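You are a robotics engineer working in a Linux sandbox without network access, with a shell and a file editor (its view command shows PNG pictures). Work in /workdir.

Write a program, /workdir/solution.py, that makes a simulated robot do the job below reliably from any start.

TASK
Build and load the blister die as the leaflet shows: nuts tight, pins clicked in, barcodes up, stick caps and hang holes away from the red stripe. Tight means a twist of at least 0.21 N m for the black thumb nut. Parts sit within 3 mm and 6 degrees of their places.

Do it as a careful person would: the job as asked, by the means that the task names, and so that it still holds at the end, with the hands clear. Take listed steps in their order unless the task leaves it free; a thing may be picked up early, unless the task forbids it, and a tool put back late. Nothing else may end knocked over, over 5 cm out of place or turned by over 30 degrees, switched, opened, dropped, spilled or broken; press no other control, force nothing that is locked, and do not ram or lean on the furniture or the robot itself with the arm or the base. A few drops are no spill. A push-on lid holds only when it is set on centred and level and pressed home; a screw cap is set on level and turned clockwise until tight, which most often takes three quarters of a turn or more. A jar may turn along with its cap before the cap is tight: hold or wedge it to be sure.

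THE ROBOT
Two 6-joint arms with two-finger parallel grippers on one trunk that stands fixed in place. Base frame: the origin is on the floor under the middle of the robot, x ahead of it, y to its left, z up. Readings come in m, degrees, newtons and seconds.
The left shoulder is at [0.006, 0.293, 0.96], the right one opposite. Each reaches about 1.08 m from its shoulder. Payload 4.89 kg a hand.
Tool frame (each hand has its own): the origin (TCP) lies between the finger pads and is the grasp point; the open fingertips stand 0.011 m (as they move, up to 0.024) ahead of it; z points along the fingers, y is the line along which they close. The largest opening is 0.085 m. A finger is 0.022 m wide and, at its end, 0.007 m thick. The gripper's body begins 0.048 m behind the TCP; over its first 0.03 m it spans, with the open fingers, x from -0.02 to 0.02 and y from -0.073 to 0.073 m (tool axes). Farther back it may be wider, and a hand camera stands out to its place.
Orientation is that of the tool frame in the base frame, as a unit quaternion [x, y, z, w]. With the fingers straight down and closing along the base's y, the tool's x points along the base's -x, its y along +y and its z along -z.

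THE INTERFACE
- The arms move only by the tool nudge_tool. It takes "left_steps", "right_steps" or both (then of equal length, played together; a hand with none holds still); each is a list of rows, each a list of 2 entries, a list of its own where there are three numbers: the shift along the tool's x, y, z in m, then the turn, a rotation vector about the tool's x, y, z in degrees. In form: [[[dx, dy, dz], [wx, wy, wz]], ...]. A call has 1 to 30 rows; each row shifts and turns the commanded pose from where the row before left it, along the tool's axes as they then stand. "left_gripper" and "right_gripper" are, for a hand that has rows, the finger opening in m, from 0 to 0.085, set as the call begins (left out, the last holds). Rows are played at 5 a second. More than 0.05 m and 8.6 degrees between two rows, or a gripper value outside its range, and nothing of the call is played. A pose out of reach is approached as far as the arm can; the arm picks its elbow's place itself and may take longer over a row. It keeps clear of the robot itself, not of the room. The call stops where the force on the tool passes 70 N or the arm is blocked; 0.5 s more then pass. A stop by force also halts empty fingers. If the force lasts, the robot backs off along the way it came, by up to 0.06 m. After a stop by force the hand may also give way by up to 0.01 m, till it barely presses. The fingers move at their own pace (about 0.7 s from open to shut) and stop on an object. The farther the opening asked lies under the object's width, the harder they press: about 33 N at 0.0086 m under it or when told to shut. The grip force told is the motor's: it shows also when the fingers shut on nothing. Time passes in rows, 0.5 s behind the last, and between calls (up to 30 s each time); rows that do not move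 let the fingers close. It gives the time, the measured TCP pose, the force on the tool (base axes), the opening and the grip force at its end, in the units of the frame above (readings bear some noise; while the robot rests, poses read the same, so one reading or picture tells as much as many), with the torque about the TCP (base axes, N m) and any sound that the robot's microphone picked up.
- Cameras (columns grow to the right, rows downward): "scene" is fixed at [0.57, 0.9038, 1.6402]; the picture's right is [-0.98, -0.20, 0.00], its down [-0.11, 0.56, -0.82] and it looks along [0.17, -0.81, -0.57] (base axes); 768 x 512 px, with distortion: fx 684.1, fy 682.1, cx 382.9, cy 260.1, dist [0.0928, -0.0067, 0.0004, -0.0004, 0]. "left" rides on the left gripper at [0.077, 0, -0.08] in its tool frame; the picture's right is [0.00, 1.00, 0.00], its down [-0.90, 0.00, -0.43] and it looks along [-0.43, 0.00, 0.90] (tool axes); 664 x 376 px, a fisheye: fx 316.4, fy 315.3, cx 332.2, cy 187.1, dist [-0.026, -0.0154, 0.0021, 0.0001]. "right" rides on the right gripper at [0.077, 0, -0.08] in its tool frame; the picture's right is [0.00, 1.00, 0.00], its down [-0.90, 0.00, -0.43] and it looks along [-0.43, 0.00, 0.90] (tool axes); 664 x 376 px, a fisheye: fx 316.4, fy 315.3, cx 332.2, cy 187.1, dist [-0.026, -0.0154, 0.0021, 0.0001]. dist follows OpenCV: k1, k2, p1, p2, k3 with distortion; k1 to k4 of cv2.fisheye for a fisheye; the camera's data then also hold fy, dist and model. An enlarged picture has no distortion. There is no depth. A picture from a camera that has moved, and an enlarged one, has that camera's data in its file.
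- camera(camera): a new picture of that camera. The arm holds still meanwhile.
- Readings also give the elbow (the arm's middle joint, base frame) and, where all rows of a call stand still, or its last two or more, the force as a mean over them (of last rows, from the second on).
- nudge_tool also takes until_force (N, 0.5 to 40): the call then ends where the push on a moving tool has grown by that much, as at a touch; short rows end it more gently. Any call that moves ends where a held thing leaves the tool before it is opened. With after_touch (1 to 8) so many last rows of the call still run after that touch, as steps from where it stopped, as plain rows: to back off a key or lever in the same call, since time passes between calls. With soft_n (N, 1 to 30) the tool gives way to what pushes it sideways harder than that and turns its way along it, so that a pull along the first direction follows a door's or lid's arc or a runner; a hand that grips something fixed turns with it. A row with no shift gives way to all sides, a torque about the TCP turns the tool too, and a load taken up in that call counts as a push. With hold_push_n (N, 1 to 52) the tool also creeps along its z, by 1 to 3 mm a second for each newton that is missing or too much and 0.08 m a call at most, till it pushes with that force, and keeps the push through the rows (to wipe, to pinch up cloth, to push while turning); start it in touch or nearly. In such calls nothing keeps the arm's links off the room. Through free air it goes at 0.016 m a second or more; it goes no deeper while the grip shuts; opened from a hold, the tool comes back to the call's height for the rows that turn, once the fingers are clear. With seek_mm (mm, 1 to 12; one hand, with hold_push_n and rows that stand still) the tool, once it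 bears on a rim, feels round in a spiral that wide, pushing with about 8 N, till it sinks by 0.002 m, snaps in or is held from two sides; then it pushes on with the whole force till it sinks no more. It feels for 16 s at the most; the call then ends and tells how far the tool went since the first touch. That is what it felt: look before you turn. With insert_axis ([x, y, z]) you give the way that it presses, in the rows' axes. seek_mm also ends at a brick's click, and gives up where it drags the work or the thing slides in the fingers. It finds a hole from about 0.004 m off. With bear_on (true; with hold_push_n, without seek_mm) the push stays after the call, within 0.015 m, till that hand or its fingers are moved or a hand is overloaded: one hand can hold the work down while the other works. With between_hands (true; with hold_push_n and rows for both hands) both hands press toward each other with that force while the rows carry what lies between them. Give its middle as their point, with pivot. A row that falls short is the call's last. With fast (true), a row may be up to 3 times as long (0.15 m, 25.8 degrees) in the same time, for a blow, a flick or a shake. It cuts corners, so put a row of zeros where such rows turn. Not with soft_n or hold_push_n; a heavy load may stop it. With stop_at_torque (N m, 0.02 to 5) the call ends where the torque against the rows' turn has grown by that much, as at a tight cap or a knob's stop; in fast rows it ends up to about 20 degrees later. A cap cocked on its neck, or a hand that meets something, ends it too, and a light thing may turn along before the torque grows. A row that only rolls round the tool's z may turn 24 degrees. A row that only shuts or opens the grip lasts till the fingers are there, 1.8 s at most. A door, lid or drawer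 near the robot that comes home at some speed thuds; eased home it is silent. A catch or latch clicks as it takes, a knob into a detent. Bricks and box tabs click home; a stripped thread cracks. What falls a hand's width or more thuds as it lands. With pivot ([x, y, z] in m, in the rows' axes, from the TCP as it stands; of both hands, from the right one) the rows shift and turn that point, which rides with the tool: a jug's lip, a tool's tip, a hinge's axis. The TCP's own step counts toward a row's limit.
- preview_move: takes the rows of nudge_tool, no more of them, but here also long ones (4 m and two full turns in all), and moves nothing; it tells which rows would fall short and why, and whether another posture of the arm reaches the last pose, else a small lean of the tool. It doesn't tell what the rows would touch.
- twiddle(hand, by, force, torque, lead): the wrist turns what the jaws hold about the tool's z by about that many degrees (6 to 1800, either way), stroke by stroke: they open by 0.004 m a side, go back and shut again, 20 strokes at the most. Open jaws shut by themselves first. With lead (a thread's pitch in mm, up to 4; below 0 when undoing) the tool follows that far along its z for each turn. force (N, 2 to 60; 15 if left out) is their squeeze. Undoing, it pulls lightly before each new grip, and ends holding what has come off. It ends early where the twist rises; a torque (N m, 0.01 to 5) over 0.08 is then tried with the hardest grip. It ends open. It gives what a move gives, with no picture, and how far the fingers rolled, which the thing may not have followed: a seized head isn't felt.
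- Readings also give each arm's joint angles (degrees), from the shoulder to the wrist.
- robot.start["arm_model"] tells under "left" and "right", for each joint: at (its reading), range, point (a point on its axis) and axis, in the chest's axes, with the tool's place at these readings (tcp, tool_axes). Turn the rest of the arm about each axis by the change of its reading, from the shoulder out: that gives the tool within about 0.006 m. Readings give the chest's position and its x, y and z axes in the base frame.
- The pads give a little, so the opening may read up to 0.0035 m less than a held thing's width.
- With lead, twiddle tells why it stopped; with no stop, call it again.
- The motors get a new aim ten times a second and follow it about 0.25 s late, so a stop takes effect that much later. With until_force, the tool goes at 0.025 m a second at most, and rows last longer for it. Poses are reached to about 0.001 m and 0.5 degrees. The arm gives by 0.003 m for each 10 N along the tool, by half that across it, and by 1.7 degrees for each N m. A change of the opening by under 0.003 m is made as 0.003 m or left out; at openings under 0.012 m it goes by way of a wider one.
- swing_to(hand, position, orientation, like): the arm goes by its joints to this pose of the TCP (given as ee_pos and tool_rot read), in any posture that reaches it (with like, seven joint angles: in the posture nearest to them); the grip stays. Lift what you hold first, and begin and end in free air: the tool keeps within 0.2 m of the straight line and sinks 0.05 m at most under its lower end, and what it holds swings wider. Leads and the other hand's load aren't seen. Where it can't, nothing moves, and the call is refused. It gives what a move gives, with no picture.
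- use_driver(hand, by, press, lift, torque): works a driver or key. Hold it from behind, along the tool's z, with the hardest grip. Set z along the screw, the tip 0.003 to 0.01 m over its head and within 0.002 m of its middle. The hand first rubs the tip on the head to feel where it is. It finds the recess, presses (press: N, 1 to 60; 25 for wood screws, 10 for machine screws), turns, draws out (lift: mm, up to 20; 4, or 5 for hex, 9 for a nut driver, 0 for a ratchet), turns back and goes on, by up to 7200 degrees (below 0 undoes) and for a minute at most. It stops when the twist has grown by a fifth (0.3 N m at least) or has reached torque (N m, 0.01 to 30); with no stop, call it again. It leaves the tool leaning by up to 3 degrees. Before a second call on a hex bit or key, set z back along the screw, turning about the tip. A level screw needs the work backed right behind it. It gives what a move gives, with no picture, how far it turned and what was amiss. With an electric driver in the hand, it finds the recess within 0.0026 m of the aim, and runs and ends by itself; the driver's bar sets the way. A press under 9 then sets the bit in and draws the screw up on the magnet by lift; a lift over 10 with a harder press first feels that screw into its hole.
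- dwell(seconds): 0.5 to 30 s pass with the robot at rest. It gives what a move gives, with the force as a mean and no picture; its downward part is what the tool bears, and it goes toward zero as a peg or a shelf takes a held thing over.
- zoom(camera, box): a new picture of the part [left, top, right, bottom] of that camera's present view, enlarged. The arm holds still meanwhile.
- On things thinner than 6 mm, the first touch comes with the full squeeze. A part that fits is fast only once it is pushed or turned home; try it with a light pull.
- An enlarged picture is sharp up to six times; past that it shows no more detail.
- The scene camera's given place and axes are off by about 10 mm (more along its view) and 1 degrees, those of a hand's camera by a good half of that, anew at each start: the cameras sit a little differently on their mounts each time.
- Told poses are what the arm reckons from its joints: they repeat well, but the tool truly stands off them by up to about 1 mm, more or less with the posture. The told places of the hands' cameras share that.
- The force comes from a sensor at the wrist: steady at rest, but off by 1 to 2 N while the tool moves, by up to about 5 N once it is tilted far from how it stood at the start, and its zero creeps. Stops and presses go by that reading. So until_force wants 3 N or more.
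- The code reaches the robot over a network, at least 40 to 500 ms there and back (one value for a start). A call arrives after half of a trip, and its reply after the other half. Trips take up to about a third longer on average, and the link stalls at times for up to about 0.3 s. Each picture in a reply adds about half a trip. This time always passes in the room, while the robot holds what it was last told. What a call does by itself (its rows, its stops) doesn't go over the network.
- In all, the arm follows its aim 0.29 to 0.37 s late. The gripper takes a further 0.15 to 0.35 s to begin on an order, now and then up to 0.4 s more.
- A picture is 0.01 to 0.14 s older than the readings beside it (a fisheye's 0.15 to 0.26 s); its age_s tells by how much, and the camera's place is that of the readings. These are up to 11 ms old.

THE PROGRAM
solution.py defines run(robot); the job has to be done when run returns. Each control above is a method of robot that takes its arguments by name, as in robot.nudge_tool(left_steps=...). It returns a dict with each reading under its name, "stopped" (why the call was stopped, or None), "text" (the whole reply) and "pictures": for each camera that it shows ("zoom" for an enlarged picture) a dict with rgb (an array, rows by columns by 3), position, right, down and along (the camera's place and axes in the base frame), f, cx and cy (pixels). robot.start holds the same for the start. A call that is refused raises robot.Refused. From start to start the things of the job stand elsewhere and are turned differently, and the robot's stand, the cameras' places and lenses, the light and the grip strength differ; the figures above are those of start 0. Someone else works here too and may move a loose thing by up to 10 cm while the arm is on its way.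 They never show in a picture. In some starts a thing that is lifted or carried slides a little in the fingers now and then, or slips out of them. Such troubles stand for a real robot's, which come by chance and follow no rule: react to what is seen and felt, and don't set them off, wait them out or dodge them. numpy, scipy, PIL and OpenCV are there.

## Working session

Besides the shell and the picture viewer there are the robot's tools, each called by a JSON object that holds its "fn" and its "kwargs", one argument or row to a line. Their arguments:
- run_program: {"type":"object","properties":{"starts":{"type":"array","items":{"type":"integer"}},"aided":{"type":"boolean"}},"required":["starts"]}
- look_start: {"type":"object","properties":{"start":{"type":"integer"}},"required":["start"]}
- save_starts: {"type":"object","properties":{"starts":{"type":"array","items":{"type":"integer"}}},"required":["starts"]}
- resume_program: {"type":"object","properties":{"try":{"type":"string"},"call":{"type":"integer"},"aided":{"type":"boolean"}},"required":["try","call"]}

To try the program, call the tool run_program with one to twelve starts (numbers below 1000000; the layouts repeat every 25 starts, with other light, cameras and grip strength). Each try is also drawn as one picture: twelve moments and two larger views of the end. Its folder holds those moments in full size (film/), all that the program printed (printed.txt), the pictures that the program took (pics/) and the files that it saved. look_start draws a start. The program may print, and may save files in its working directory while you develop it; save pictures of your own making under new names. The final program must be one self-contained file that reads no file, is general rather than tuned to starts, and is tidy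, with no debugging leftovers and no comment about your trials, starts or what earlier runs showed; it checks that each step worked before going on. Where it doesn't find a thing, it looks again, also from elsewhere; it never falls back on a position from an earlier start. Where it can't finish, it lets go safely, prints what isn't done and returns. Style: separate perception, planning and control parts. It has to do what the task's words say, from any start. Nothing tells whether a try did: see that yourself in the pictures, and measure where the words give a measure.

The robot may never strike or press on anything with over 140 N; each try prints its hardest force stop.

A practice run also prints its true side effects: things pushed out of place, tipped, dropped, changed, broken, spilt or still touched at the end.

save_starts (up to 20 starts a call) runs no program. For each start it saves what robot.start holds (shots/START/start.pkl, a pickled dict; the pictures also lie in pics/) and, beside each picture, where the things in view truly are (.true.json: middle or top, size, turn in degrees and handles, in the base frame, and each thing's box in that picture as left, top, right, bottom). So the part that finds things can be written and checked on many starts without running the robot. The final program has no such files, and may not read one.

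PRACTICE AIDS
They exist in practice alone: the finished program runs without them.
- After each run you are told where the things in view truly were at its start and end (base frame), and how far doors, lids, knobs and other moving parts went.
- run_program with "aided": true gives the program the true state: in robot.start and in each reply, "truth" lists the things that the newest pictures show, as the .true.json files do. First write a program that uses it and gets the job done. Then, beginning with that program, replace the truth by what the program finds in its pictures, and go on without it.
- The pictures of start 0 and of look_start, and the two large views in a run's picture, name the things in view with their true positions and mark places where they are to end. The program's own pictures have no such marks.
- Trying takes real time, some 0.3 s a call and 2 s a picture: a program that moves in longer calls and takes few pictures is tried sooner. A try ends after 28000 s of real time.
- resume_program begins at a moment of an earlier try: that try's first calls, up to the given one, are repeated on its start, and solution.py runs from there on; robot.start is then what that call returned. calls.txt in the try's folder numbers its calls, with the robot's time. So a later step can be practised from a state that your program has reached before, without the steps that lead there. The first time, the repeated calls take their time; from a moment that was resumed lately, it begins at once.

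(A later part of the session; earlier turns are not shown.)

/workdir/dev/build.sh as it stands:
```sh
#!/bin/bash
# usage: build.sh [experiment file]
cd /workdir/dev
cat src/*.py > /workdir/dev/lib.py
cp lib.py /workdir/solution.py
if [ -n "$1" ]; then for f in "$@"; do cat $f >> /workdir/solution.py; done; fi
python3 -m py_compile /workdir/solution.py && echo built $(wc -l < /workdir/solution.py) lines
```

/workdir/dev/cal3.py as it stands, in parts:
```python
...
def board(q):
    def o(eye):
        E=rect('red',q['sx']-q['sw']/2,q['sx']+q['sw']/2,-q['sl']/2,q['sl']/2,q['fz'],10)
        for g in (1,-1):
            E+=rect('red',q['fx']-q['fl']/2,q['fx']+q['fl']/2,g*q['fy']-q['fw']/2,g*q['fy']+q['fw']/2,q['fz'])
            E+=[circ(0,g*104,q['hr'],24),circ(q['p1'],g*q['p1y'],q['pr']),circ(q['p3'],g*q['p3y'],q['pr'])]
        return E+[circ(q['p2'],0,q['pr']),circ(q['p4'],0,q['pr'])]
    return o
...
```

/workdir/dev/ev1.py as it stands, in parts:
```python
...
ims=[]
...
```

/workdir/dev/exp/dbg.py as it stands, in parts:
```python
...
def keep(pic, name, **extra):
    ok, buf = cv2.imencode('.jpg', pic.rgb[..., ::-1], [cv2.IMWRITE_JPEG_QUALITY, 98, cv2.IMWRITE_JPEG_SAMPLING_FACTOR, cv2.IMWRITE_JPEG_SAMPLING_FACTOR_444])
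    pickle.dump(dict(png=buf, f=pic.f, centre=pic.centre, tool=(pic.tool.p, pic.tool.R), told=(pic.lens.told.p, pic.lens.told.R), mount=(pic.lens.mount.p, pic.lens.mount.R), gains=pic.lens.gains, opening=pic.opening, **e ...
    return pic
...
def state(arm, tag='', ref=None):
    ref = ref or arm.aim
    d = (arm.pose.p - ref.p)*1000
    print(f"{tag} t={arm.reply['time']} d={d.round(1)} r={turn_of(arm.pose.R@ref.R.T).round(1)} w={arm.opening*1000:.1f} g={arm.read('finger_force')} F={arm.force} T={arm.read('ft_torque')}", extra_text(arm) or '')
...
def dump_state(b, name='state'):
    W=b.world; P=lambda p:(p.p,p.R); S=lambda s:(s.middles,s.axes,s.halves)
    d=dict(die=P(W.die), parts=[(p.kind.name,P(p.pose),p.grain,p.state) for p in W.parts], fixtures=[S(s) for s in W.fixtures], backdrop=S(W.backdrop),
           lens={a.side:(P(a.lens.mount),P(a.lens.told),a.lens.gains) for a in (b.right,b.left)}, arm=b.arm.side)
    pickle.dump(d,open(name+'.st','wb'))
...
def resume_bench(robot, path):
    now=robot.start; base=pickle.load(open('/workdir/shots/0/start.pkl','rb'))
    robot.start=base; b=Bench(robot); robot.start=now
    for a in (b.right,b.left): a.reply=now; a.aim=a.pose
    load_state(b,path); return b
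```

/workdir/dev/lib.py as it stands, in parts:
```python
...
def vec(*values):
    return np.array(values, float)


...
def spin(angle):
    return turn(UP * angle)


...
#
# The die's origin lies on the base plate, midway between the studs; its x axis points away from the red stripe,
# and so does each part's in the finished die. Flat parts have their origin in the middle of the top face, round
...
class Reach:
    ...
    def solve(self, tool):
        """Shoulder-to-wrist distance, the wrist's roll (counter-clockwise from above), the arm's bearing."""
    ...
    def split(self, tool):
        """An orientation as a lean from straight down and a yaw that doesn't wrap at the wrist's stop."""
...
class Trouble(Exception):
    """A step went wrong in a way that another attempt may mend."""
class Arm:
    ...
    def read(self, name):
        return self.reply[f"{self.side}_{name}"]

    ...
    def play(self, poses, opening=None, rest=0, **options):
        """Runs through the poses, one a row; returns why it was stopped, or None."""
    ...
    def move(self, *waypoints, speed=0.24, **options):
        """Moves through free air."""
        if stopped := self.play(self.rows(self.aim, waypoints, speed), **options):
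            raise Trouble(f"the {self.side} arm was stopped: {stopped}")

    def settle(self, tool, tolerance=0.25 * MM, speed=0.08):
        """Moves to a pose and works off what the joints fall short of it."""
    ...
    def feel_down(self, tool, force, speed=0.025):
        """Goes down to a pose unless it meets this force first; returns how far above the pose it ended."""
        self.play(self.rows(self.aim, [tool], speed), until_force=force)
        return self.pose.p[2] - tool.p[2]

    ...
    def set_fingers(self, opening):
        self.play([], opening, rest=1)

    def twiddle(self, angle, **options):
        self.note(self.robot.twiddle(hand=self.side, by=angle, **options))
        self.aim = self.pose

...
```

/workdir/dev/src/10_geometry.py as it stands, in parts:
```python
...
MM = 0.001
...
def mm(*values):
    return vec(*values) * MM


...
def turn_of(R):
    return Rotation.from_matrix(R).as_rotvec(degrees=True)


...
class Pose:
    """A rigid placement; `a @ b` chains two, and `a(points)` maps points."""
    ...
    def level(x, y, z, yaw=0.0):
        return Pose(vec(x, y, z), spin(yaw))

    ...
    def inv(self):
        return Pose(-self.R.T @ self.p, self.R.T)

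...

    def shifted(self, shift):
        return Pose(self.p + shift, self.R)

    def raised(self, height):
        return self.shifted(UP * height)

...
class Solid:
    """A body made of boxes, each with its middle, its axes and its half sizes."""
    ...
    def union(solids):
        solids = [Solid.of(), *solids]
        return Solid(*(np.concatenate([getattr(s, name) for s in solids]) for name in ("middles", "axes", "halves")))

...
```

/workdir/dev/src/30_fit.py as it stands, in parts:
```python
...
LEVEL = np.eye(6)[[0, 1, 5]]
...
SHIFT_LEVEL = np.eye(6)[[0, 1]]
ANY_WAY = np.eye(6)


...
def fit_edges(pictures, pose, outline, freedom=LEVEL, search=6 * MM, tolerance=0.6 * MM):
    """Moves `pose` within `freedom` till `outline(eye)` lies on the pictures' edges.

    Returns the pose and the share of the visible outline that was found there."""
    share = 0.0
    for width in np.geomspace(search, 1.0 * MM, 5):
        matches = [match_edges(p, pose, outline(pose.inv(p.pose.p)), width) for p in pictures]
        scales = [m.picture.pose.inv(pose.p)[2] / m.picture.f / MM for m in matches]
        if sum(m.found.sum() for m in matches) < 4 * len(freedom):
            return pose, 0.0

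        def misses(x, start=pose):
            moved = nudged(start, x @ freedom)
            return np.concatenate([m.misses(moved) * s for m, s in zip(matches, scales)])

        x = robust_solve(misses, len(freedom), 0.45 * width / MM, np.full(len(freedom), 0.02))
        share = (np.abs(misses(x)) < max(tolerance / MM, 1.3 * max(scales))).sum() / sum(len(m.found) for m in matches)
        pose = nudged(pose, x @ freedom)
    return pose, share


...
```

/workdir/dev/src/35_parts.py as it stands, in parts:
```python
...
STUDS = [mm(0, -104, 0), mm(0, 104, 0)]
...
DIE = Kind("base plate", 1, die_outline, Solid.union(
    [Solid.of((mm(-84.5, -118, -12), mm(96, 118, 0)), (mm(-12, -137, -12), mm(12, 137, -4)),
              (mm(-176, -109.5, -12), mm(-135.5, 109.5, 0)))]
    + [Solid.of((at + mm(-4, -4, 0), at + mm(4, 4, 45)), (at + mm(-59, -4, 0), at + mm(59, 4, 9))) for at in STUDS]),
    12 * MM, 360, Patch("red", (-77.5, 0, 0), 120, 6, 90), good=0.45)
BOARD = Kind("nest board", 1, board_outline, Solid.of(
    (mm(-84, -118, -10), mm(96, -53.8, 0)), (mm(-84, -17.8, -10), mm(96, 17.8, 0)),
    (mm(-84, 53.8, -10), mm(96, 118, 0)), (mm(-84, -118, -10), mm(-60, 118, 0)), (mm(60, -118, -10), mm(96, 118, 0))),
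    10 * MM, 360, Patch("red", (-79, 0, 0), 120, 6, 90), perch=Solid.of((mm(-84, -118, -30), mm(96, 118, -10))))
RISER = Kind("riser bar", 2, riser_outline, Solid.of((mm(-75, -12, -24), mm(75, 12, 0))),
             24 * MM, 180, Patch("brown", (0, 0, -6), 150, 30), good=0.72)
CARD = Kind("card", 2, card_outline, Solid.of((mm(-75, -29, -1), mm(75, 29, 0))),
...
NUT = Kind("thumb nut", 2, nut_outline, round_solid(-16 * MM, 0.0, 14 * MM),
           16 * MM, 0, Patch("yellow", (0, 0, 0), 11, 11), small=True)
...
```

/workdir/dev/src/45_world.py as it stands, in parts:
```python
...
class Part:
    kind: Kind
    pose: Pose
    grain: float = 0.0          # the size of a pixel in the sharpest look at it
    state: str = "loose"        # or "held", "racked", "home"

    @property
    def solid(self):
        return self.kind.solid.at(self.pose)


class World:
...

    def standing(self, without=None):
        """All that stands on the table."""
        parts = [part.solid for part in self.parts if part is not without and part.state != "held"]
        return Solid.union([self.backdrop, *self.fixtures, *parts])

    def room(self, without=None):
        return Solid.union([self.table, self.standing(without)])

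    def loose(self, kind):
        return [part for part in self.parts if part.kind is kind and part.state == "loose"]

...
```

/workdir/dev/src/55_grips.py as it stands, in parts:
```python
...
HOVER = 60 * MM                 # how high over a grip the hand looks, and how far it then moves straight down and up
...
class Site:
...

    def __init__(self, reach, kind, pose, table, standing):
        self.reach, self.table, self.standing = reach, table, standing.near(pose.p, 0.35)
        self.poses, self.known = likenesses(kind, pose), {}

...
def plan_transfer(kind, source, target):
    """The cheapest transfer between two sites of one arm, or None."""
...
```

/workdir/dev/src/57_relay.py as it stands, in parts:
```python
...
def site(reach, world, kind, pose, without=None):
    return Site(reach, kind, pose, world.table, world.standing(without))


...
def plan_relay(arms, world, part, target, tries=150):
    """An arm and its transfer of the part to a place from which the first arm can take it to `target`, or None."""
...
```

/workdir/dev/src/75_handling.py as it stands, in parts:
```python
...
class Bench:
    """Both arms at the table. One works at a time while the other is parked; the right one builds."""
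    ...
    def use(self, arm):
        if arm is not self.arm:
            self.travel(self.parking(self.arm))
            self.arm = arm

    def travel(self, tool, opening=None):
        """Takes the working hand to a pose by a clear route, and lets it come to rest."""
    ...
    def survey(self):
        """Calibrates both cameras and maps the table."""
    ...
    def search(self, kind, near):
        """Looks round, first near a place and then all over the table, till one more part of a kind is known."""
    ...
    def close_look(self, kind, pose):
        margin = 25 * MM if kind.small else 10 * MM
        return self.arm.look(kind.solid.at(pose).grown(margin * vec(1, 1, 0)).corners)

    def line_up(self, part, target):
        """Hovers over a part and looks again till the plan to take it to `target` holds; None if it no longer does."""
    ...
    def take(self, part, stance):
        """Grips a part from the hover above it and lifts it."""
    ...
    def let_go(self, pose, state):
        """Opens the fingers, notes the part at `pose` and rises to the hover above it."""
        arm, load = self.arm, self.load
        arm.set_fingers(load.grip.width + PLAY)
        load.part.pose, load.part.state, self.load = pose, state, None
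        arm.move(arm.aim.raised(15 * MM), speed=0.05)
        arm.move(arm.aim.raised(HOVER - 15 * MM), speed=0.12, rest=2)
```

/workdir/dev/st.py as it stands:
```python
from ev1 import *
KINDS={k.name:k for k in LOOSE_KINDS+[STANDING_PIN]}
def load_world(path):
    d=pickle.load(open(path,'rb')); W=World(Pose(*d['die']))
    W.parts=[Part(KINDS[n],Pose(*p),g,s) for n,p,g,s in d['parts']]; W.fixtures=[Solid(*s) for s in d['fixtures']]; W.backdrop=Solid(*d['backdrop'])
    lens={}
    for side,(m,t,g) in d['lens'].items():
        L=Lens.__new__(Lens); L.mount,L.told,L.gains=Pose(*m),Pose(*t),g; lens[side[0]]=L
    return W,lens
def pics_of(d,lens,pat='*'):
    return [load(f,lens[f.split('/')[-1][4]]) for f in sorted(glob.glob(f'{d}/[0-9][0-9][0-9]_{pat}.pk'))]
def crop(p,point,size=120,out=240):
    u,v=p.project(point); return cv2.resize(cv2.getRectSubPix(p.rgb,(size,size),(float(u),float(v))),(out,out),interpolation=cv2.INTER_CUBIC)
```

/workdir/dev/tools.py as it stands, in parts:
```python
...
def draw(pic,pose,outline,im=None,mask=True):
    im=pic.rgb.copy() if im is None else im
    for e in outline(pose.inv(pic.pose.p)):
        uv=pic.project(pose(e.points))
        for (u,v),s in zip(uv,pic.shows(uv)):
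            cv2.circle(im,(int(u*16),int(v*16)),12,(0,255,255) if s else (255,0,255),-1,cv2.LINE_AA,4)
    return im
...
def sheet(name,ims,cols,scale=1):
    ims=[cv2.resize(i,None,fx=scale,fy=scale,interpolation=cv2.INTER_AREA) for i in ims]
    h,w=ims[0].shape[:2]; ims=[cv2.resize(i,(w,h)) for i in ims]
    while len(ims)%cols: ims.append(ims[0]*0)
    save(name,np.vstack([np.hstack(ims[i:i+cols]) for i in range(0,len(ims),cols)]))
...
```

View /workdir/out/a.png

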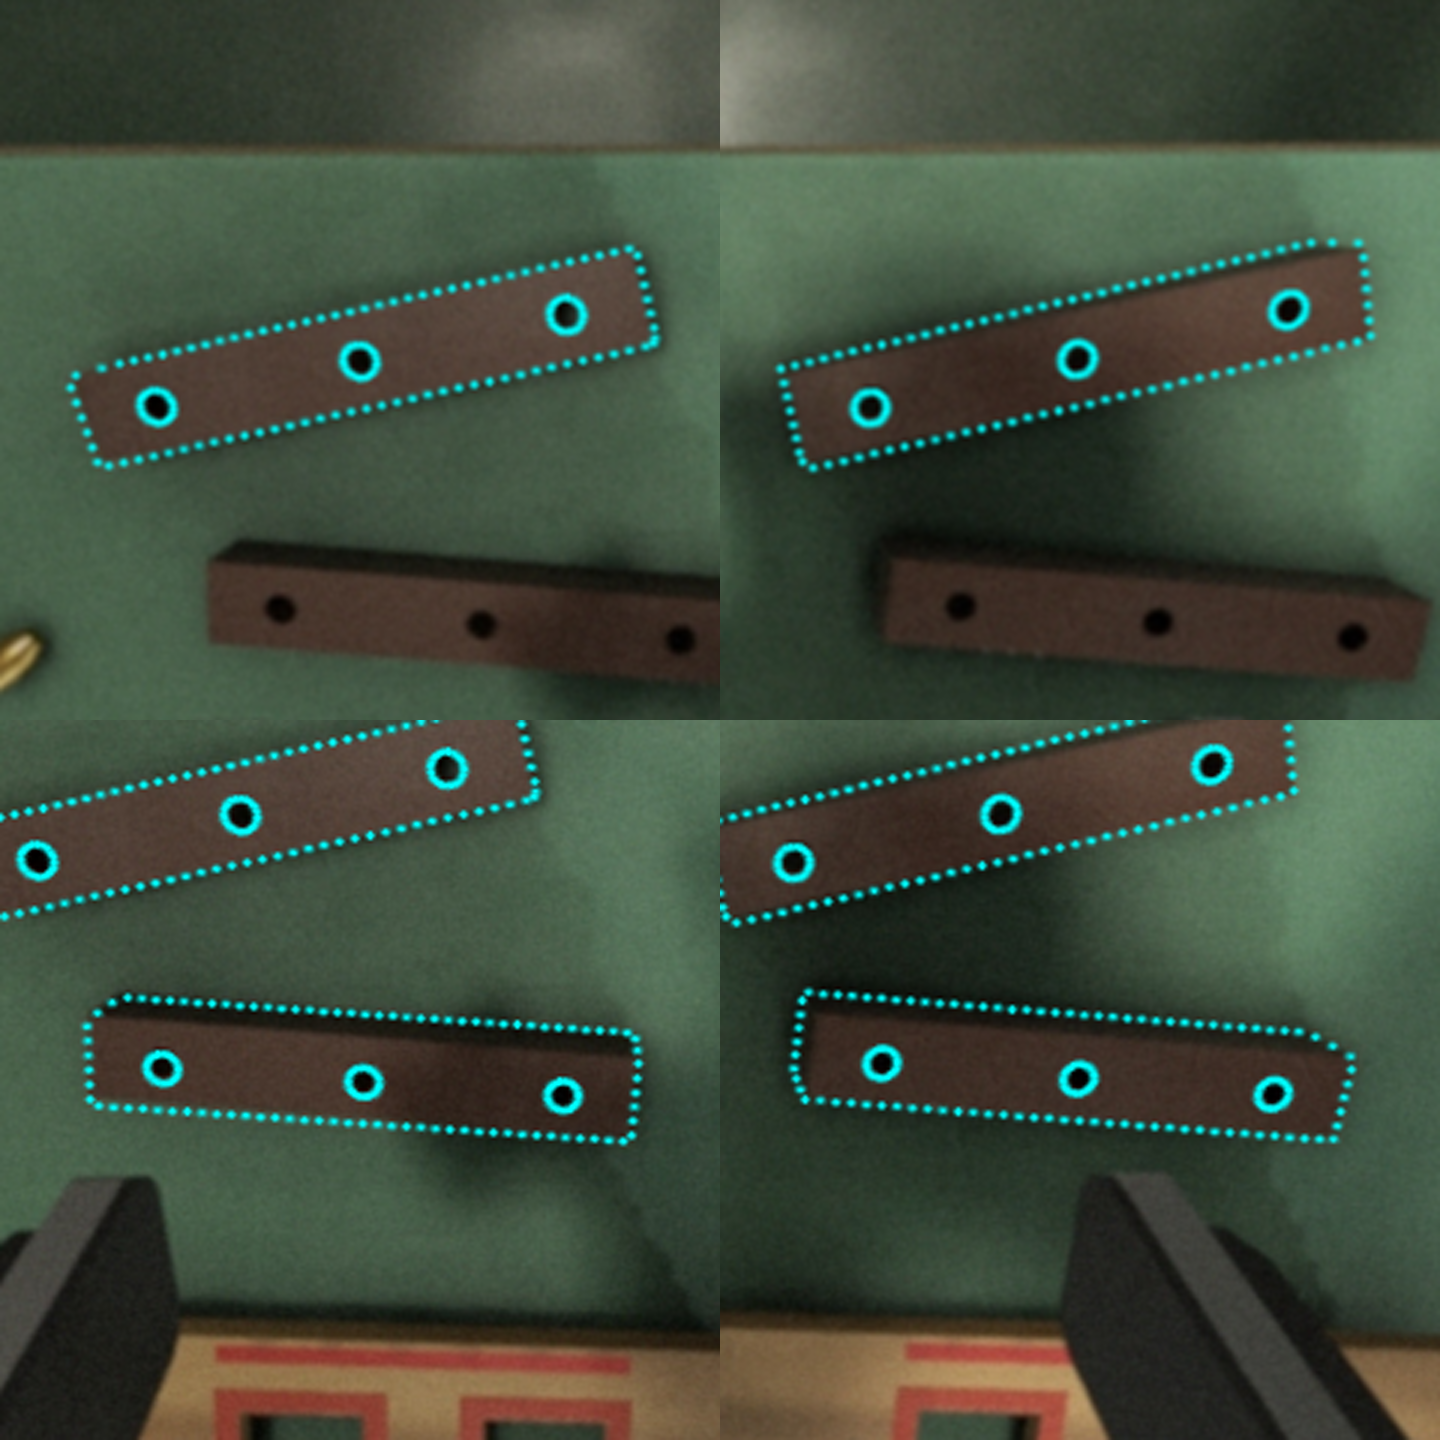

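```bash
cd /workdir/dev/src; python3 - <<'E'
s=open('30_fit.py').read()
s=s.replace("1.3 * max(scales)","1.7 * max(scales)")
s=s.replace("ANY_WAY = np.eye(6)\n","IN_THE_GRIP = np.eye(6)[[0, 2, 4]]\nANY_WAY = np.eye(6)\n")
open('30_fit.py','w').write(s)
s=open('35_parts.py').read()
s=s.replace("150, 30), good=0.72)","150, 30), good=0.68)")
open('35_parts.py','w').write(s)
s=open('45_world.py').read()
s=s.replace('''        return Solid.union([self.backdrop, *self.fixtures, *parts])

    def room(self, without=None):
        return Solid.union([self.table, self.standing(without)])
''','''        return Solid.union([*self.fixtures, *parts])

    def obstacles(self, without=None):
        return Solid.union([self.backdrop, self.standing(without)])

    def room(self):
        return Solid.union([self.table, self.obstacles()])
''')
open('45_world.py','w').write(s)
s=open('57_relay.py').read()
s=s.replace('world.standing(','world.obstacles(').replace('standing','obstacles')
open('57_relay.py','w').write(s)
s=open('55_grips.py').read()
s=s.replace('table, standing)','table, obstacles)').replace('self.standing','self.obstacles').replace('standing.near','obstacles.near')
open('55_grips.py','w').write(s)
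s=open('10_geometry.py').read()
s=s.replace('''    def shifted(self, shift):''','''    @property
    def levelled(self):
        return Pose.level(*self.p, self.yaw)

    def shifted(self, shift):''')
open('10_geometry.py','w').write(s)
s=open('75_handling.py').read()
s+='''
    def fetch(self, kind, goal):
        """Gets a part into the right hand so that it can be set at `goal`; returns the pose to give it there."""
        for _ in range(5):
            if not self.world.loose(kind):
                self.search(kind, goal.p)
            target = site(self.right.reach, self.world, kind, goal)
            plans = [(transfer.cost, part) for part in self.world.loose(kind) if (transfer := plan_transfer(
                kind, site(self.right.reach, self.world, kind, part.pose, part), target))]
            if not plans:
                self.relay(kind, target)
                continue
            _, part = min(plans, key=lambda plan: plan[0])
            self.use(self.right)
            if transfer := self.line_up(part, target):
                self.take(part, transfer.pick)
                return transfer.place.pose
        raise Trouble(f"no grip on a {kind.name} serves")

    def relay(self, kind, target):
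        """Lays a part of this kind at a place on the table from which the right hand can take it to `target`."""
        for part in self.world.loose(kind):
            if plan := plan_relay([self.right, self.left], self.world, part, target):
                arm, transfer = plan
                self.use(arm)
                if transfer := self.line_up(part, self.site(kind, transfer.place.pose.levelled, part)):
                    self.take(part, transfer.pick)
                    self.lay_down(transfer.place.pose)
                return
        raise Trouble(f"no {kind.name} can be reached")

    def lay_down(self, pose):
        tool = pose @ self.load.held.inv
        self.travel(tool.raised(HOVER))
        self.arm.move(tool.raised(15 * MM), speed=0.1)
        self.arm.feel_down(tool, 4.0)
        self.let_go(pose.levelled, "loose")

    def check_load(self):
        """Looks how the part sits in the fingers."""
        load, kind = self.load, self.load.part.kind
        picture = self.close_look(kind, self.arm.aim @ load.held)
        pose, share = fit_edges([picture], picture.tool @ load.held, kind.outline, IN_THE_GRIP, 4 * MM)
        if share > 0.5:
            load.held = picture.tool.inv @ pose
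'''
open('75_handling.py','w').write(s)
E
cd ..; cat >> exp/dbg.py <<'E'
import glob
def find_state(robot):
    t=robot.start['time']
    for f in sorted(glob.glob('/workdir/runs/*/*.st'),reverse=True):
        d=pickle.load(open(f,'rb'))
        tt=d.get('time') or float(open(f.rsplit('/',1)[0]+'/calls.txt').read().split('\n')[-2].split()[1])
        if abs(tt-t)<0.051: print('state',f[14:]); return f
def begin(robot):
    if robot.start['time']<1:
        b=Bench(robot); b.survey(); b.use(b.right); dump_state(b,'survey'); return b
    return resume_bench(robot,find_state(robot))
def fmt(P): return f'{(P.p*1000).round(1)} {turn_of(P.R).round(1)}'
def inhand(b,tag):
    load,kind=b.load,b.load.part.kind; TAG[0]='hand_'+tag
    p=b.close_look(kind,b.arm.aim@load.held); P0=p.tool@load.held; keep(p,f'{_n[0]:03d}_{b.arm.side[0]}_{TAG[0]}',kind=kind.name,pose=(P0.p,P0.R)); TAG[0]='p'
    for fr in (np.eye(6)[[0]],IN_THE_GRIP,ANY_WAY):
        P,sh=fit_edges([p],P0,kind.outline,fr,4*MM); print('  inhand',tag,fmt(P0.inv@P),round(sh,2))
def seen(b,kind,P0,tag,frs=(LEVEL,ANY_WAY)):
    TAG[0]='seen_'+tag; p=b.close_look(kind,P0); keep(p,f'{_n[0]:03d}_{b.arm.side[0]}_{TAG[0]}',kind=kind.name,pose=(P0.p,P0.R)); TAG[0]='p'
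    for fr in frs:
        P,sh=fit_edges([p],P0,kind.outline,fr,4*MM); print('  seen',tag,fmt(P0.inv@P),round(sh,2))
E
sed -i 's/arm=b.arm.side)/arm=b.arm.side, time=max(b.right.reply["time"],b.left.reply["time"]))/' exp/dbg.py
cat > exp/m1.py <<'E'

def run(robot):
    b=begin(robot); W=b.world; R=b.right
    for kind,seat,entry in [(RISER,Pose.level(*(h+mm(0,0,24))),45*MM) for h in STUDS]+[(BOARD,Pose.level(0,0,0.034),21*MM)]:
        goal=b.fetch(kind,W.die@seat); state(R,'got '+kind.name); print('  held',fmt(b.load.grip.tool@b.load.held))
        tool=goal@b.load.held.inv
        b.travel(tool.raised(entry+20*MM)); inhand(b,kind.name[:3]); seen(b,DIE,W.die,'die',(LEVEL,))
        R.settle(tool.raised(entry+3*MM)); state(R,'settled',tool.raised(entry+3*MM))
        for h in (entry-6*MM,12*MM,5*MM,-2*MM):
            left=R.feel_down(tool.raised(h),8); state(R,f'down {h}',tool)
            if left>2*MM: break
        b.let_go(goal,'home'); seen(b,kind,goal,kind.name[:3])
    dump_state(b,'board')
    for h in STUDS:
        goal=b.fetch(NUT,W.die@Pose.level(*(h+mm(0,0,61)))); state(R,'got nut'); tool=goal@b.load.held.inv
        b.travel(tool.raised(20*MM)); inhand(b,'nut')
        R.settle(tool.raised(3*MM)); state(R,'settled',tool)
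        R.feel_down(tool.raised(-11*MM),5); state(R,'down',tool)
        for i in range(2):
            R.twiddle(1800,lead=1.25,torque=0.3); state(R,'twiddle',tool)
        b.let_go(goal.raised(-11*MM),'home'); seen(b,NUT,goal.raised(-11*MM),'nut',(np.eye(6)[[2]],))
    dump_state(b,'nuts')
E
./build.sh exp/dbg.py exp/m1.py; tail -2 ../runs/011_start39/calls.txt
```

```text
built 1505 lines
54 80.9 s zoom
55 92.0 s nudge_tool
```

{"fn": "resume_program", "kwargs": {
  "try": "011_start39",
  "call": 55,
  "aided": false
}}

```text
start 39: the program ran to its end; ended at 374 s after 121 calls; force stops 0; side effects: none; picture: runs/012_start39/film.png
truly, at the start (base frame, m): nest board middle [0.855, 0.101, 0.765], turned -86.0 degrees; riser bar middle [0.668, 0.11, 0.752], turned 169.0 degrees; trial blister middle [0.737, -0.551, 0.755], turned -64.0 degrees; trial glue stick middle [0.794, -0.704, 0.752], turned 46.0 degrees; trial card middle [0.907, -0.461, 0.758], turned -111.0 degrees; riser bar middle [0.715, -0.057, 0.752], turned 7.0 degrees; trial blister middle [0.652, -0.753, 0.755], turned -74.0 degrees; trial glue stick middle [0.899, -0.722, 0.752], turned -174.0 degrees; trial card middle [0.937, -0.59, 0.758], turned -105.0 degrees; guide pin middle [0.646, -0.026, 0.746], turned -43.0 degrees; guide pin middle [0.648, -0.396, 0.746], turned 55.0 degrees; guide pin middle [0.885, -0.38, 0.746], turned -127.0 degrees; guide pin middle [0.599, -0.352, 0.746], turned 1.0 degrees; guide pin middle [0.903, -0.073, 0.746], turned 80.0 degrees; guide pin middle [0.769, -0.125, 0.746], turned 91.0 degrees; black thumb nut middle [0.707, -0.306, 0.748], turned 63.0 degrees
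truly, at the end (base frame, m): nest board middle [0.811, -0.25, 0.781], turned -90.0 degrees; riser bar middle [0.806, -0.354, 0.764], turned 90.0 degrees; trial blister middle [0.737, -0.551, 0.755], turned -64.0 degrees; trial glue stick middle [0.794, -0.704, 0.752], turned 46.0 degrees; trial card middle [0.907, -0.461, 0.758], turned -111.0 degrees; riser bar middle [0.806, -0.147, 0.764], turned -90.0 degrees; trial blister middle [0.652, -0.753, 0.755], turned -74.0 degrees; trial glue stick middle [0.899, -0.722, 0.752], turned -174.0 degrees; trial card middle [0.937, -0.59, 0.758], turned -105.0 degrees; guide pin middle [0.646, -0.026, 0.746], turned -43.0 degrees; guide pin middle [0.648, -0.396, 0.746], turned 55.0 degrees; guide pin middle [0.885, -0.38, 0.746], turned -127.0 degrees; guide pin middle [0.599, -0.352, 0.746], turned 1.0 degrees; guide pin middle [0.903, -0.073, 0.746], turned 80.0 degrees; guide pin middle [0.769, -0.125, 0.746], turned 91.0 degrees; black thumb nut middle [0.805, -0.146, 0.799], turned 9.0 degrees
1 t=184.8 d=[-0.2  0.6 15.2] r=[ 0.2  0.1 -0.2] w=34.9 g=51.6 F=[ 0.9  0.9 -2.4] T=[-0.1, 0.18, -0.03] 
down 0.012 t=185.8 d=[-0.2  0.6 12.5] r=[ 0.2  0.1 -0.2] w=34.9 g=51.6 F=[ 1.5  1.  -2.4] T=[-0.1, 0.26, -0.05] 
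down 0.005 t=186.9 d=[0.  0.4 5.3] r=[ 0.2  0.1 -0.2] w=34.9 g=52.0 F=[ 1.2  0.5 -2.8] T=[-0.06, 0.19, -0.02] 
down -0.002 t=188.1 d=[-0.6  0.2 -0.1] r=[ 0.  -0.  -0.2] w=34.9 g=51.3 F=[1.4 0.9 0.2] T=[-0.25, -0.01, -0.04] 
  seen nes [-0.4 -0.4  0. ] [0. 0. 0.] 0.93
  seen nes [-0.3 -0.3 -0.8] [-0.1  0.   0. ] 0.94
got nut t=207.4 d=[ 0.3 -0.  -0.1] r=[-0.1 -0.1 -0.3] w=16.6 g=0.0 F=[0.6 0.8 0.2] T=[-0.13, 0.11, -0.02] 
  inhand nut [0. 0. 0.] [0. 0. 0.] 0.0
  inhand nut [0. 0. 0.] [0. 0. 0.] 0.0
  inhand nut [0. 0. 0.] [0. 0. 0.] 0.0
settled t=216.1 d=[0.5 0.2 2.5] r=[0.  0.  0.1] w=16.6 g=0.0 F=[-0.3  0.5  0.4] T=[-0.08, -0.03, 0.0] 
down t=217.5 d=[  0.6   0.1 -11.2] r=[0.  0.  0.1] w=16.6 g=0.0 F=[ 0.5  0.8 -0.5] T=[-0.12, 0.08, 0.01] 
twiddle t=230.5 d=[  0.4  -0.2 -11.2] r=[  0.1  -0.1 -17.5] w=14.0 g=0.2 F=[ 0.   0.  -0.7] T=[0.0, 0.02, -0.01] ['fingers rolled: 16.0', 'strokes: 2', 'stopped: the twist at the wrist rose to the torque asked for']
twiddle t=275.3 d=[ -1.2   0.7 -11. ] r=[  0.    0.  -30.5] w=14.0 g=0.0 F=[-0.4  1.2 -1. ] T=[-0.16, -0.04, -0.01] ['fingers rolled: 141.0', 'strokes: 6', 'stopped: the twist at the wrist rose to the torque asked for']
  seen nut [0.  0.  2.8] [0. 0. 0.] 0.08
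got nut t=291.2 d=[-0.3  0.4 -0.4] r=[-0.1  0.2 -0.1] w=27.7 g=51.7 F=[ 1.4  1.1 -0.4] T=[-0.15, 0.21, -0.05] 
  inhand nut [-0.2 -0.   0. ] [0. 0. 0.] 0.88
  inhand nut [ 2.7  0.  -2.4] [-0.  -0.6 -0. ] 0.83
  inhand nut [ 0.8 -0.3 -0.7] [-0.2  0.7  0. ] 0.81
settled t=298.6 d=[-0.2  0.1  3.2] r=[ 0.3 -0.  -0.4] w=27.7 g=51.2 F=[ 1.3  0.9 -0.3] T=[-0.12, 0.22, -0.02] 
down t=299.8 d=[-0.3  0.  -0.7] r=[ 0.3 -0.  -0.4] w=27.7 g=51.4 F=[ 0.2 -0.1  0. ] T=[0.04, 0.18, 0.01] ["stopped in row 3 (right hand): the force on the tool changed by as much as was asked; the commanded pose now lies on the row's line, as far along as the tool got"]
twiddle t=367.0 d=[-2.8 -0.8  7.5] r=[-2.7 -0.8 15.8] w=0.0 g=30.5 F=[1.9 0.2 1.6] T=[-0.09, 0.18, 0.0] ['fingers rolled: 749.0', 'strokes: 6', 'stopped: the grip shut on nothing']
twiddle t=369.2 d=[-3.  -0.7  7.5] r=[-2.7 -0.8 15.8] w=0.0 g=30.6 F=[1.7 0.1 0.6] T=[-0.08, 0.24, 0.0] ['fingers rolled: 0.0', 'strokes: 0', 'stopped: the jaws are shut, and hold nothing']
  seen nut [0.  0.  4.9] [0. 0. 0.] 0.69
```

```bash
cd /workdir; head -c 4500 runs/012_start39/printed.txt; ls runs/012_start39 | tr '\n' ' '; tail -32 runs/012_start39/calls.txt | tr '\n' ';'
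```

```text
state 011_start39/state.st
got riser bar t=107.8 d=[-0.6 -0.1  0.5] r=[ 0.4 -0.3  0.1] w=24.1 g=52.1 F=[-0.2  0.8 -1.5] T=[-0.12, 0.0, -0.02] 
  held [-0.4  0.  -0.2] [0. 0. 0.]
  inhand ris [-0.4  0.   0. ] [0. 0. 0.] 0.66
  inhand ris [-1.  -0.  -1.5] [0.  0.9 0. ] 0.9
  inhand ris [-1.   0.2 -1.3] [0.  0.7 0. ] 0.9
  seen die [-0.  -0.2  0. ] [0.  0.  0.1] 0.92
settled t=117.0 d=[ 0.1  0.5 -0.1] r=[ 0.1 -0.2 -0.3] w=24.1 g=51.6 F=[ 0.   0.4 -1.4] T=[-0.06, 0.02, -0.02] 
down 0.039 t=118.2 d=[-0.   0.3 38. ] r=[ 0.1 -0.2 -0.3] w=24.1 g=52.1 F=[-0.2  0.4 -1.3] T=[-0.05, 0.05, -0.01] 
down 0.012 t=120.1 d=[ 0.1 -0.2 11.8] r=[ 0.1 -0.2 -0.3] w=24.1 g=51.8 F=[-0.1  0.6 -1.8] T=[-0.09, 0.04, 0.0] 
down 0.005 t=121.3 d=[-0.   0.   5.1] r=[ 0.1 -0.2 -0.3] w=24.1 g=51.5 F=[-0.9  0.1 -0.6] T=[0.01, 0.01, -0.01] 
down -0.002 t=122.4 d=[-0.3  0.   0.1] r=[-0.  -0.5 -0.3] w=24.1 g=51.9 F=[-1.6  0.2  2.5] T=[-0.13, -0.37, -0.02] 
  seen ris [-0.4  0.3  0. ] [ 0.   0.  -0.4] 0.86
  seen ris [-0.5  0.3 -0.6] [ 4.   0.3 -0.2] 0.92
got riser bar t=142.8 d=[ 0.2  0.5 -0.2] r=[ 0.  -0.2 -0.2] w=24.1 g=52.1 F=[-0.1  0.1 -1.8] T=[-0.03, 0.0, -0.01] 
  held [-0.3  0.  -0.2] [0. 0. 0.]
  inhand ris [0.1 0.  0. ] [0. 0. 0.] 0.68
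  inhand ris [ 0.2  0.  -0.6] [ 0. -3. -0.] 0.84
  inhand ris [ 0.3 -0.3 -0.6] [ 0.1 -1.3  0.1] 0.89
  seen die [-0.1 -0.1  0. ] [ 0.   0.  -0.1] 0.84
settled t=152.1 d=[ 0.1  0.  -0.7] r=[-0.2 -0.1 -0.2] w=24.1 g=51.6 F=[ 0.5  0.4 -1.8] T=[-0.08, 0.09, -0.01] 
down 0.039 t=153.2 d=[ 0.1 -0.1 38.8] r=[-0.2 -0.1 -0.2] w=24.1 g=52.2 F=[ 0.1  0.6 -1. ] T=[-0.09, 0.03, -0.02] 
down 0.012 t=155.2 d=[ 0.2 -0.1 11.3] r=[-0.2 -0.1 -0.2] w=24.1 g=51.8 F=[-0.2  0.3 -1.2] T=[-0.05, 0.04, 0.01] 
down 0.005 t=156.3 d=[ 0.1 -0.2  4.2] r=[-0.2  0.  -0.2] w=24.1 g=51.8 F=[-0.5  0.2 -0.9] T=[0.01, 0.05, -0.03] 
down -0.002 t=157.5 d=[-0.2  0.  -0.2] r=[-0.2 -0.1 -0.2] w=24.1 g=52.2 F=[-3.9 -0.4  5.4] T=[-0.05, 0.06, 0.03] 
  seen ris [-0.  -0.5  0. ] [ 0.   0.  -0.2] 0.9
  seen ris [ 0.1 -0.6 -1. ] [ 0.2 -0.5 -0.1] 0.92
got nest board t=175.2 d=[ 0.5 -0.2 -0.2] r=[ 0.1  0.1 -0.4] w=34.9 g=51.7 F=[ 1.7  0.8 -2.2] T=[-0.09, 0.3, -0.03] 
  held [-0.1  0.   0.2] [0. 0. 0.]
  inhand nes [-0.1  0.  -0. ] [0. 0. 0.] 0.87
  inhand nes [ 0.3 -0.  -1.1] [-0.  -0.1  0. ] 0.94
  inhand nes [ 0.1 -0.4 -0.9] [0.  0.2 0.2] 0.99
  seen die [0.1 0.2 0. ] [0.  0.  0.1] 0.51
settled t=183.7 d=[-0.6  1.   0.4] r=[ 0.2  0.1 -0.2] w=34.9 g=51.9 F=[ 1.3  0.6 -3. ] T=[-0.05, 0.18, -0.03] 
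down 0.015000000000000001 t=184.8 d=[-0.2  0.6 15.2] r=[ 0.2  0.1 -0.2] w=34.9 g=51.6 F=[ 0.9  0.9 -2.4] T=[-0.1, 0.18, -0.03] 
down 0.012 t=185.8 d=[-0.2  0.6 12.5] r=[ 0.2  0.1 -0.2] w=34.9 g=51.6 F=[ 1.5  1.  -2.4] T=[-0.1, 0.26, -0.05] 
down 0.005 t=186.9 d=[0.  0.4 5.3] r=[ 0.2  0.1 -0.2] w=34.9 g=52.0 F=[ 1.2  0.5 -2.8] T=[-0.06, 0.19, -0.02] 
down -0.002 t=188.1 d=[-0.6  0.2 -0.1] r=[ 0.  -0.  -0.2] w=34.9 g=51.3 F=[1.4 0.9 0.2] T=[-0.25, -0.01, -0.04] 
  seen nes [-0.4 -0.4  0. ] [0. 0. 0.] 0.93
  seen nes [-0.3 -0.3 -0.8] [-0.1  0.   0. ] 0.94
got nut t=207.4 d=[ 0.3 -0.  -0.1] r=[-0.1 -0.1 -0.3] w=16.6 g=0.0 F=[0.6 0.8 0.2] T=[-0.13, 0.11, -0.02] 
  inhand nut [0. 0. 0.] [0. 0. 0.] 0.0
  inhand nut [0. 0. 0.] [0. 0. 0.] 0.0
  inhand nut [0. 0. 0.] [0. 0. 0.] 0.0
settled t=216.1 d=[0.5 0.2 2.5] r=[0.  0.  0.1] w=16.6 g=0.0 F=[-0.3  0.5  0.4] T=[-0.08, -0.03, 0.0] 
down t=217.5 d=[  0.6   0.1 -11.2] r=[0.  0.  0.1] w=16.6 g=0.0 F=[ 0.5  0.8 -0.5] T=[-0.12, 0.08, 0.01] 
twiddle t=230.5 d=[  0.4  -0.2 -11.2] r=[  0.1  -0.1 -17.5] w=14.0 g=0.2 F=[ 0.   0.  -0.7] T=[0.0, 0.02, -0.01] ['fingers rolled: 16.0', 'strokes: 2', 'stopped: the twist at the wrist rose to the torque asked for']
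twiddle t=275.3 d=[ -1.2   0.7 -11. ] r=[  0.    0.  -30.5] w=14.0 g=0.0 F=[-0.4  1.2 -1. ] T=[-0.16, -0.04, -0.01] ['fingers rolled: 141.0', 'strokes: 6', 'stopped: the twist at the wrist rose to the torque asked for']
  seen nut [0.  0.  2.8] [0. 0. 0.] 0.08
got nut t=291.2 d=[-0.3  0.4 -0.4] r=[-0.1  0.2 -0.1] w=27.7 g=51.7 F=[ 1.4  1.1 -0.4] T=[-0.15, 0.21, -0.05] 
  inhand nut [-0.2 -0.   0. ] [0. 0. 0.] 0.88
  inhand nut [ 2.7  0.  -2.4] [-0.  -0.6 -0. ] 0.83
  inhand nut [ 0.8 -0.3 -0.7] [-0.2  0.7  0. ] 0.81
settled t=298.6 d=[-0.2  0.1  3.2] r=[ 0.3 -0.  -0.4] w=27.7 g=51.2 F=[ 1.3  0.9 -0.3] T=[-0.12, 0.22, -0.02] 
down t=299.8 d=[-0.3  0.  -0.7] r=[ 0.3 -0.  -0.4] w=27.7 g=51.4 F=[ 0.2 -0.1  0. ] T=[0.04, 0.18, 0.01] ["stopped in row 3 (right hand): the force on the tool cha001_r_p.pk 002_r_hand_ris.pk 003_r_seen_die.pk 004_r_seen_ris.pk 005_r_p.pk 006_r_hand_ris.pk 007_r_seen_die.pk 008_r_seen_ris.pk 009_r_p.pk 010_r_hand_nes.pk 011_r_seen_die.pk 012_r_seen_nes.pk 013_r_p.pk 014_r_hand_nut.pk 015_r_seen_nut.pk 016_r_p.pk 017_r_hand_nut.pk 018_r_seen_nut.pk board.st calls.txt film film.png nuts.st pics printed.txt solution.py 145 212.6 s nudge_tool;146 213.8 s nudge_tool;147 214.9 s nudge_tool;148 216.1 s nudge_tool;149 217.5 s nudge_tool;150 230.5 s twiddle;151 275.3 s twiddle;152 276.8 s nudge_tool;153 278.0 s nudge_tool;154 279.6 s nudge_tool;155 279.7 s zoom;156 282.6 s nudge_tool;157 282.8 s zoom;158 284.2 s nudge_tool;159 285.5 s nudge_tool;160 287.3 s nudge_tool;161 288.6 s nudge_tool;162 289.8 s nudge_tool;163 291.2 s nudge_tool;164 293.5 s nudge_tool;165 293.7 s zoom;166 295.2 s nudge_tool;167 296.3 s nudge_tool;168 297.5 s nudge_tool;169 298.6 s nudge_tool;170 299.8 s nudge_tool;171 367.0 s twiddle;172 369.2 s twiddle;173 370.8 s nudge_tool;174 371.9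 s nudge_tool;175 373.5 s nudge_tool;176 373.6 s zoom;
```

View /workdir/runs/012_start39/film.png

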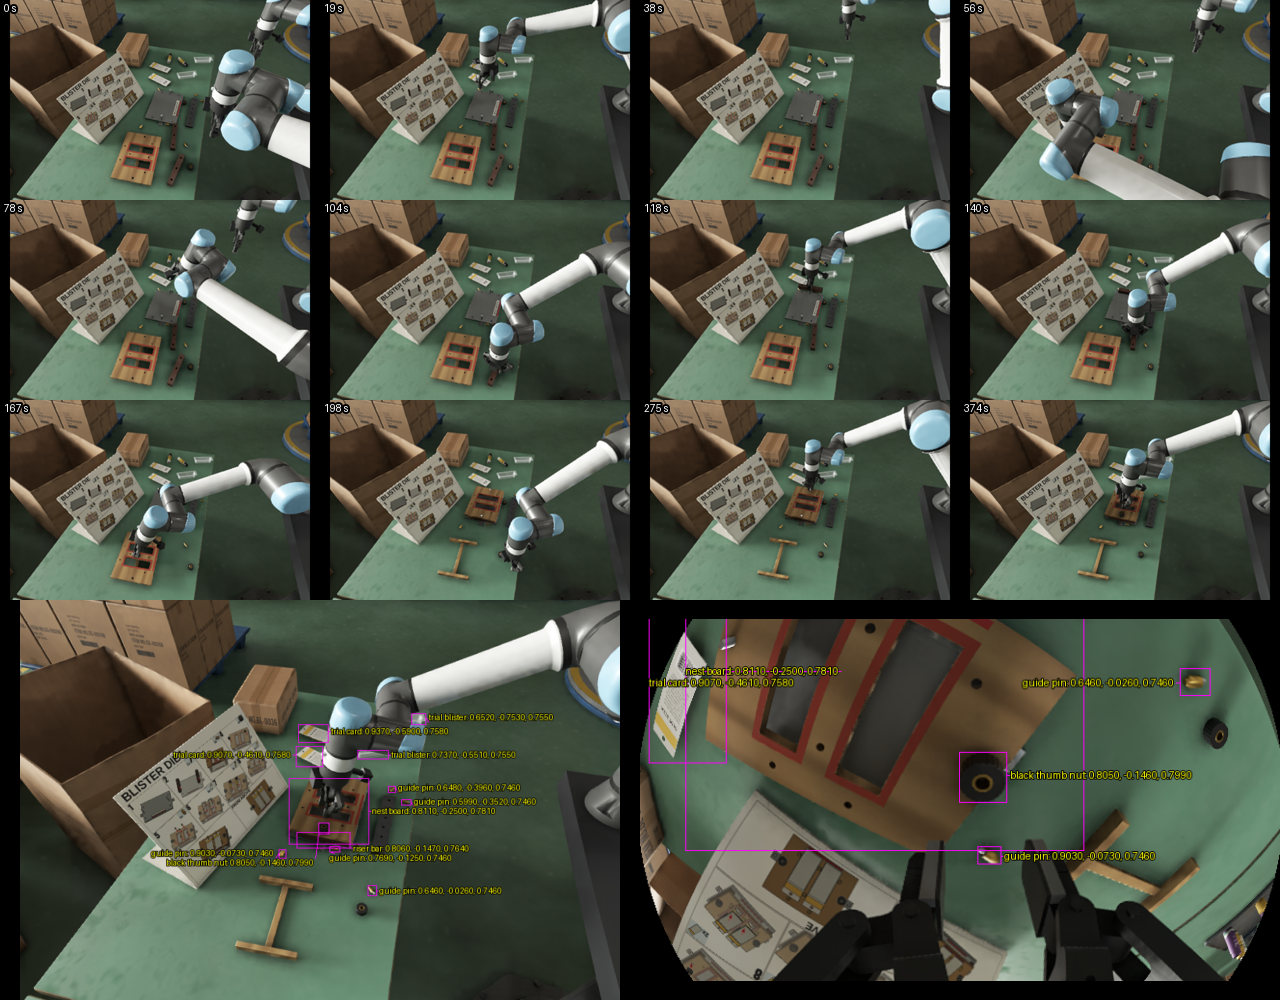

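```bash
cd /workdir/dev; cat > show.py <<'E'
from st import *
import sys
# usage: show.py rundir cols scale pattern...
d='/workdir/runs/'+sys.argv[1]; ims=[]
for pat in sys.argv[4:]:
    for f in sorted(glob.glob(f'{d}/{pat}*.pk')):
        p=load(f); im=p.rgb.copy()
        if 'kind' in p.extra:
            k={**KINDS,'base plate':DIE}[p.extra['kind']]; im=draw(p,Pose(*p.extra['pose']),k.outline)
        im=cv2.resize(im,(664,664)); cv2.putText(im,f.split('/')[-1][:-3],(5,25),0,0.8,(255,255,255),2); ims.append(im)
sheet('a.png',ims,int(sys.argv[2]),float(sys.argv[3]))
E
python3 show.py 012_start39 4 0.6 002 004 010 012 013 015 017 018
```

```text
(no output)
```

View /workdir/out/a.png

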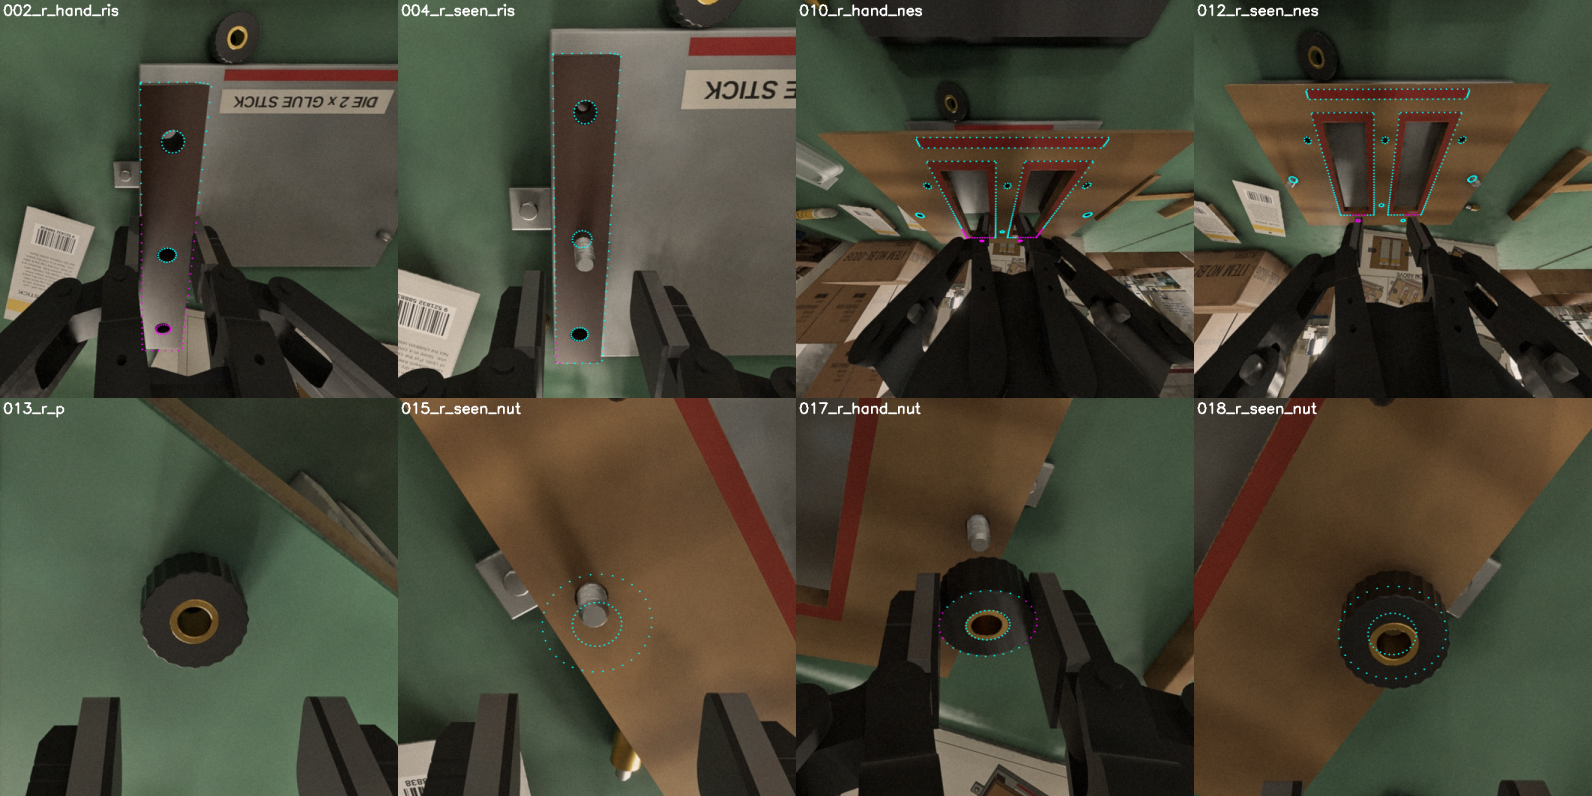

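```bash
cd /workdir/dev; python3 - <<'E'
from st import *
W,lens=load_world('/workdir/runs/012_start39/board.st')
print([(p.kind.name,p.pose.p) for p in W.parts if p.kind is NUT])
E
cat > exp/m2.py <<'E'

def run(robot):
    b=resume_bench(robot,'/workdir/runs/012_start39/board.st'); W=b.world; R=b.right
    top=W.die(STUDS[1]+mm(0,0,61)); ref=Pose(R.pose.p*vec(0,0,1)+top*vec(1,1,0),R.pose.R)
    print('roll',R.reach.solve(R.pose)[1], R.read('joint angles'))
    def rollto(roll):
        return R.reach.solve(R.aim)[1]-roll
    def stroke(by,lead,**o):
        n=int(np.ceil(abs(by)/23)); a=R.aim
        return R.play([a@Pose(vec(0,0,lead*MM*by/360*k/n),spin(by*k/n)) for k in range(1,n+1)],**o)
    state(R,'start',ref)
    for i in range(5):
        R.set_fingers(0.034); stroke(rollto(150),0); R.set_fingers(0.026); state(R,'shut',ref)
        for j in range(2):
            stroke(150,1.25,rest=2); state(R,' turned',ref)
        seen(b,NUT,Pose(top,np.eye(3)),'nut',(np.eye(6)[[2]],))
E
./build.sh exp/dbg.py exp/m2.py
```

```text
[('thumb nut', array([ 0.7073, -0.3067,  0.756 ])), ('thumb nut', array([0.6068, 0.0793, 0.756 ]))]
built 1499 lines
```

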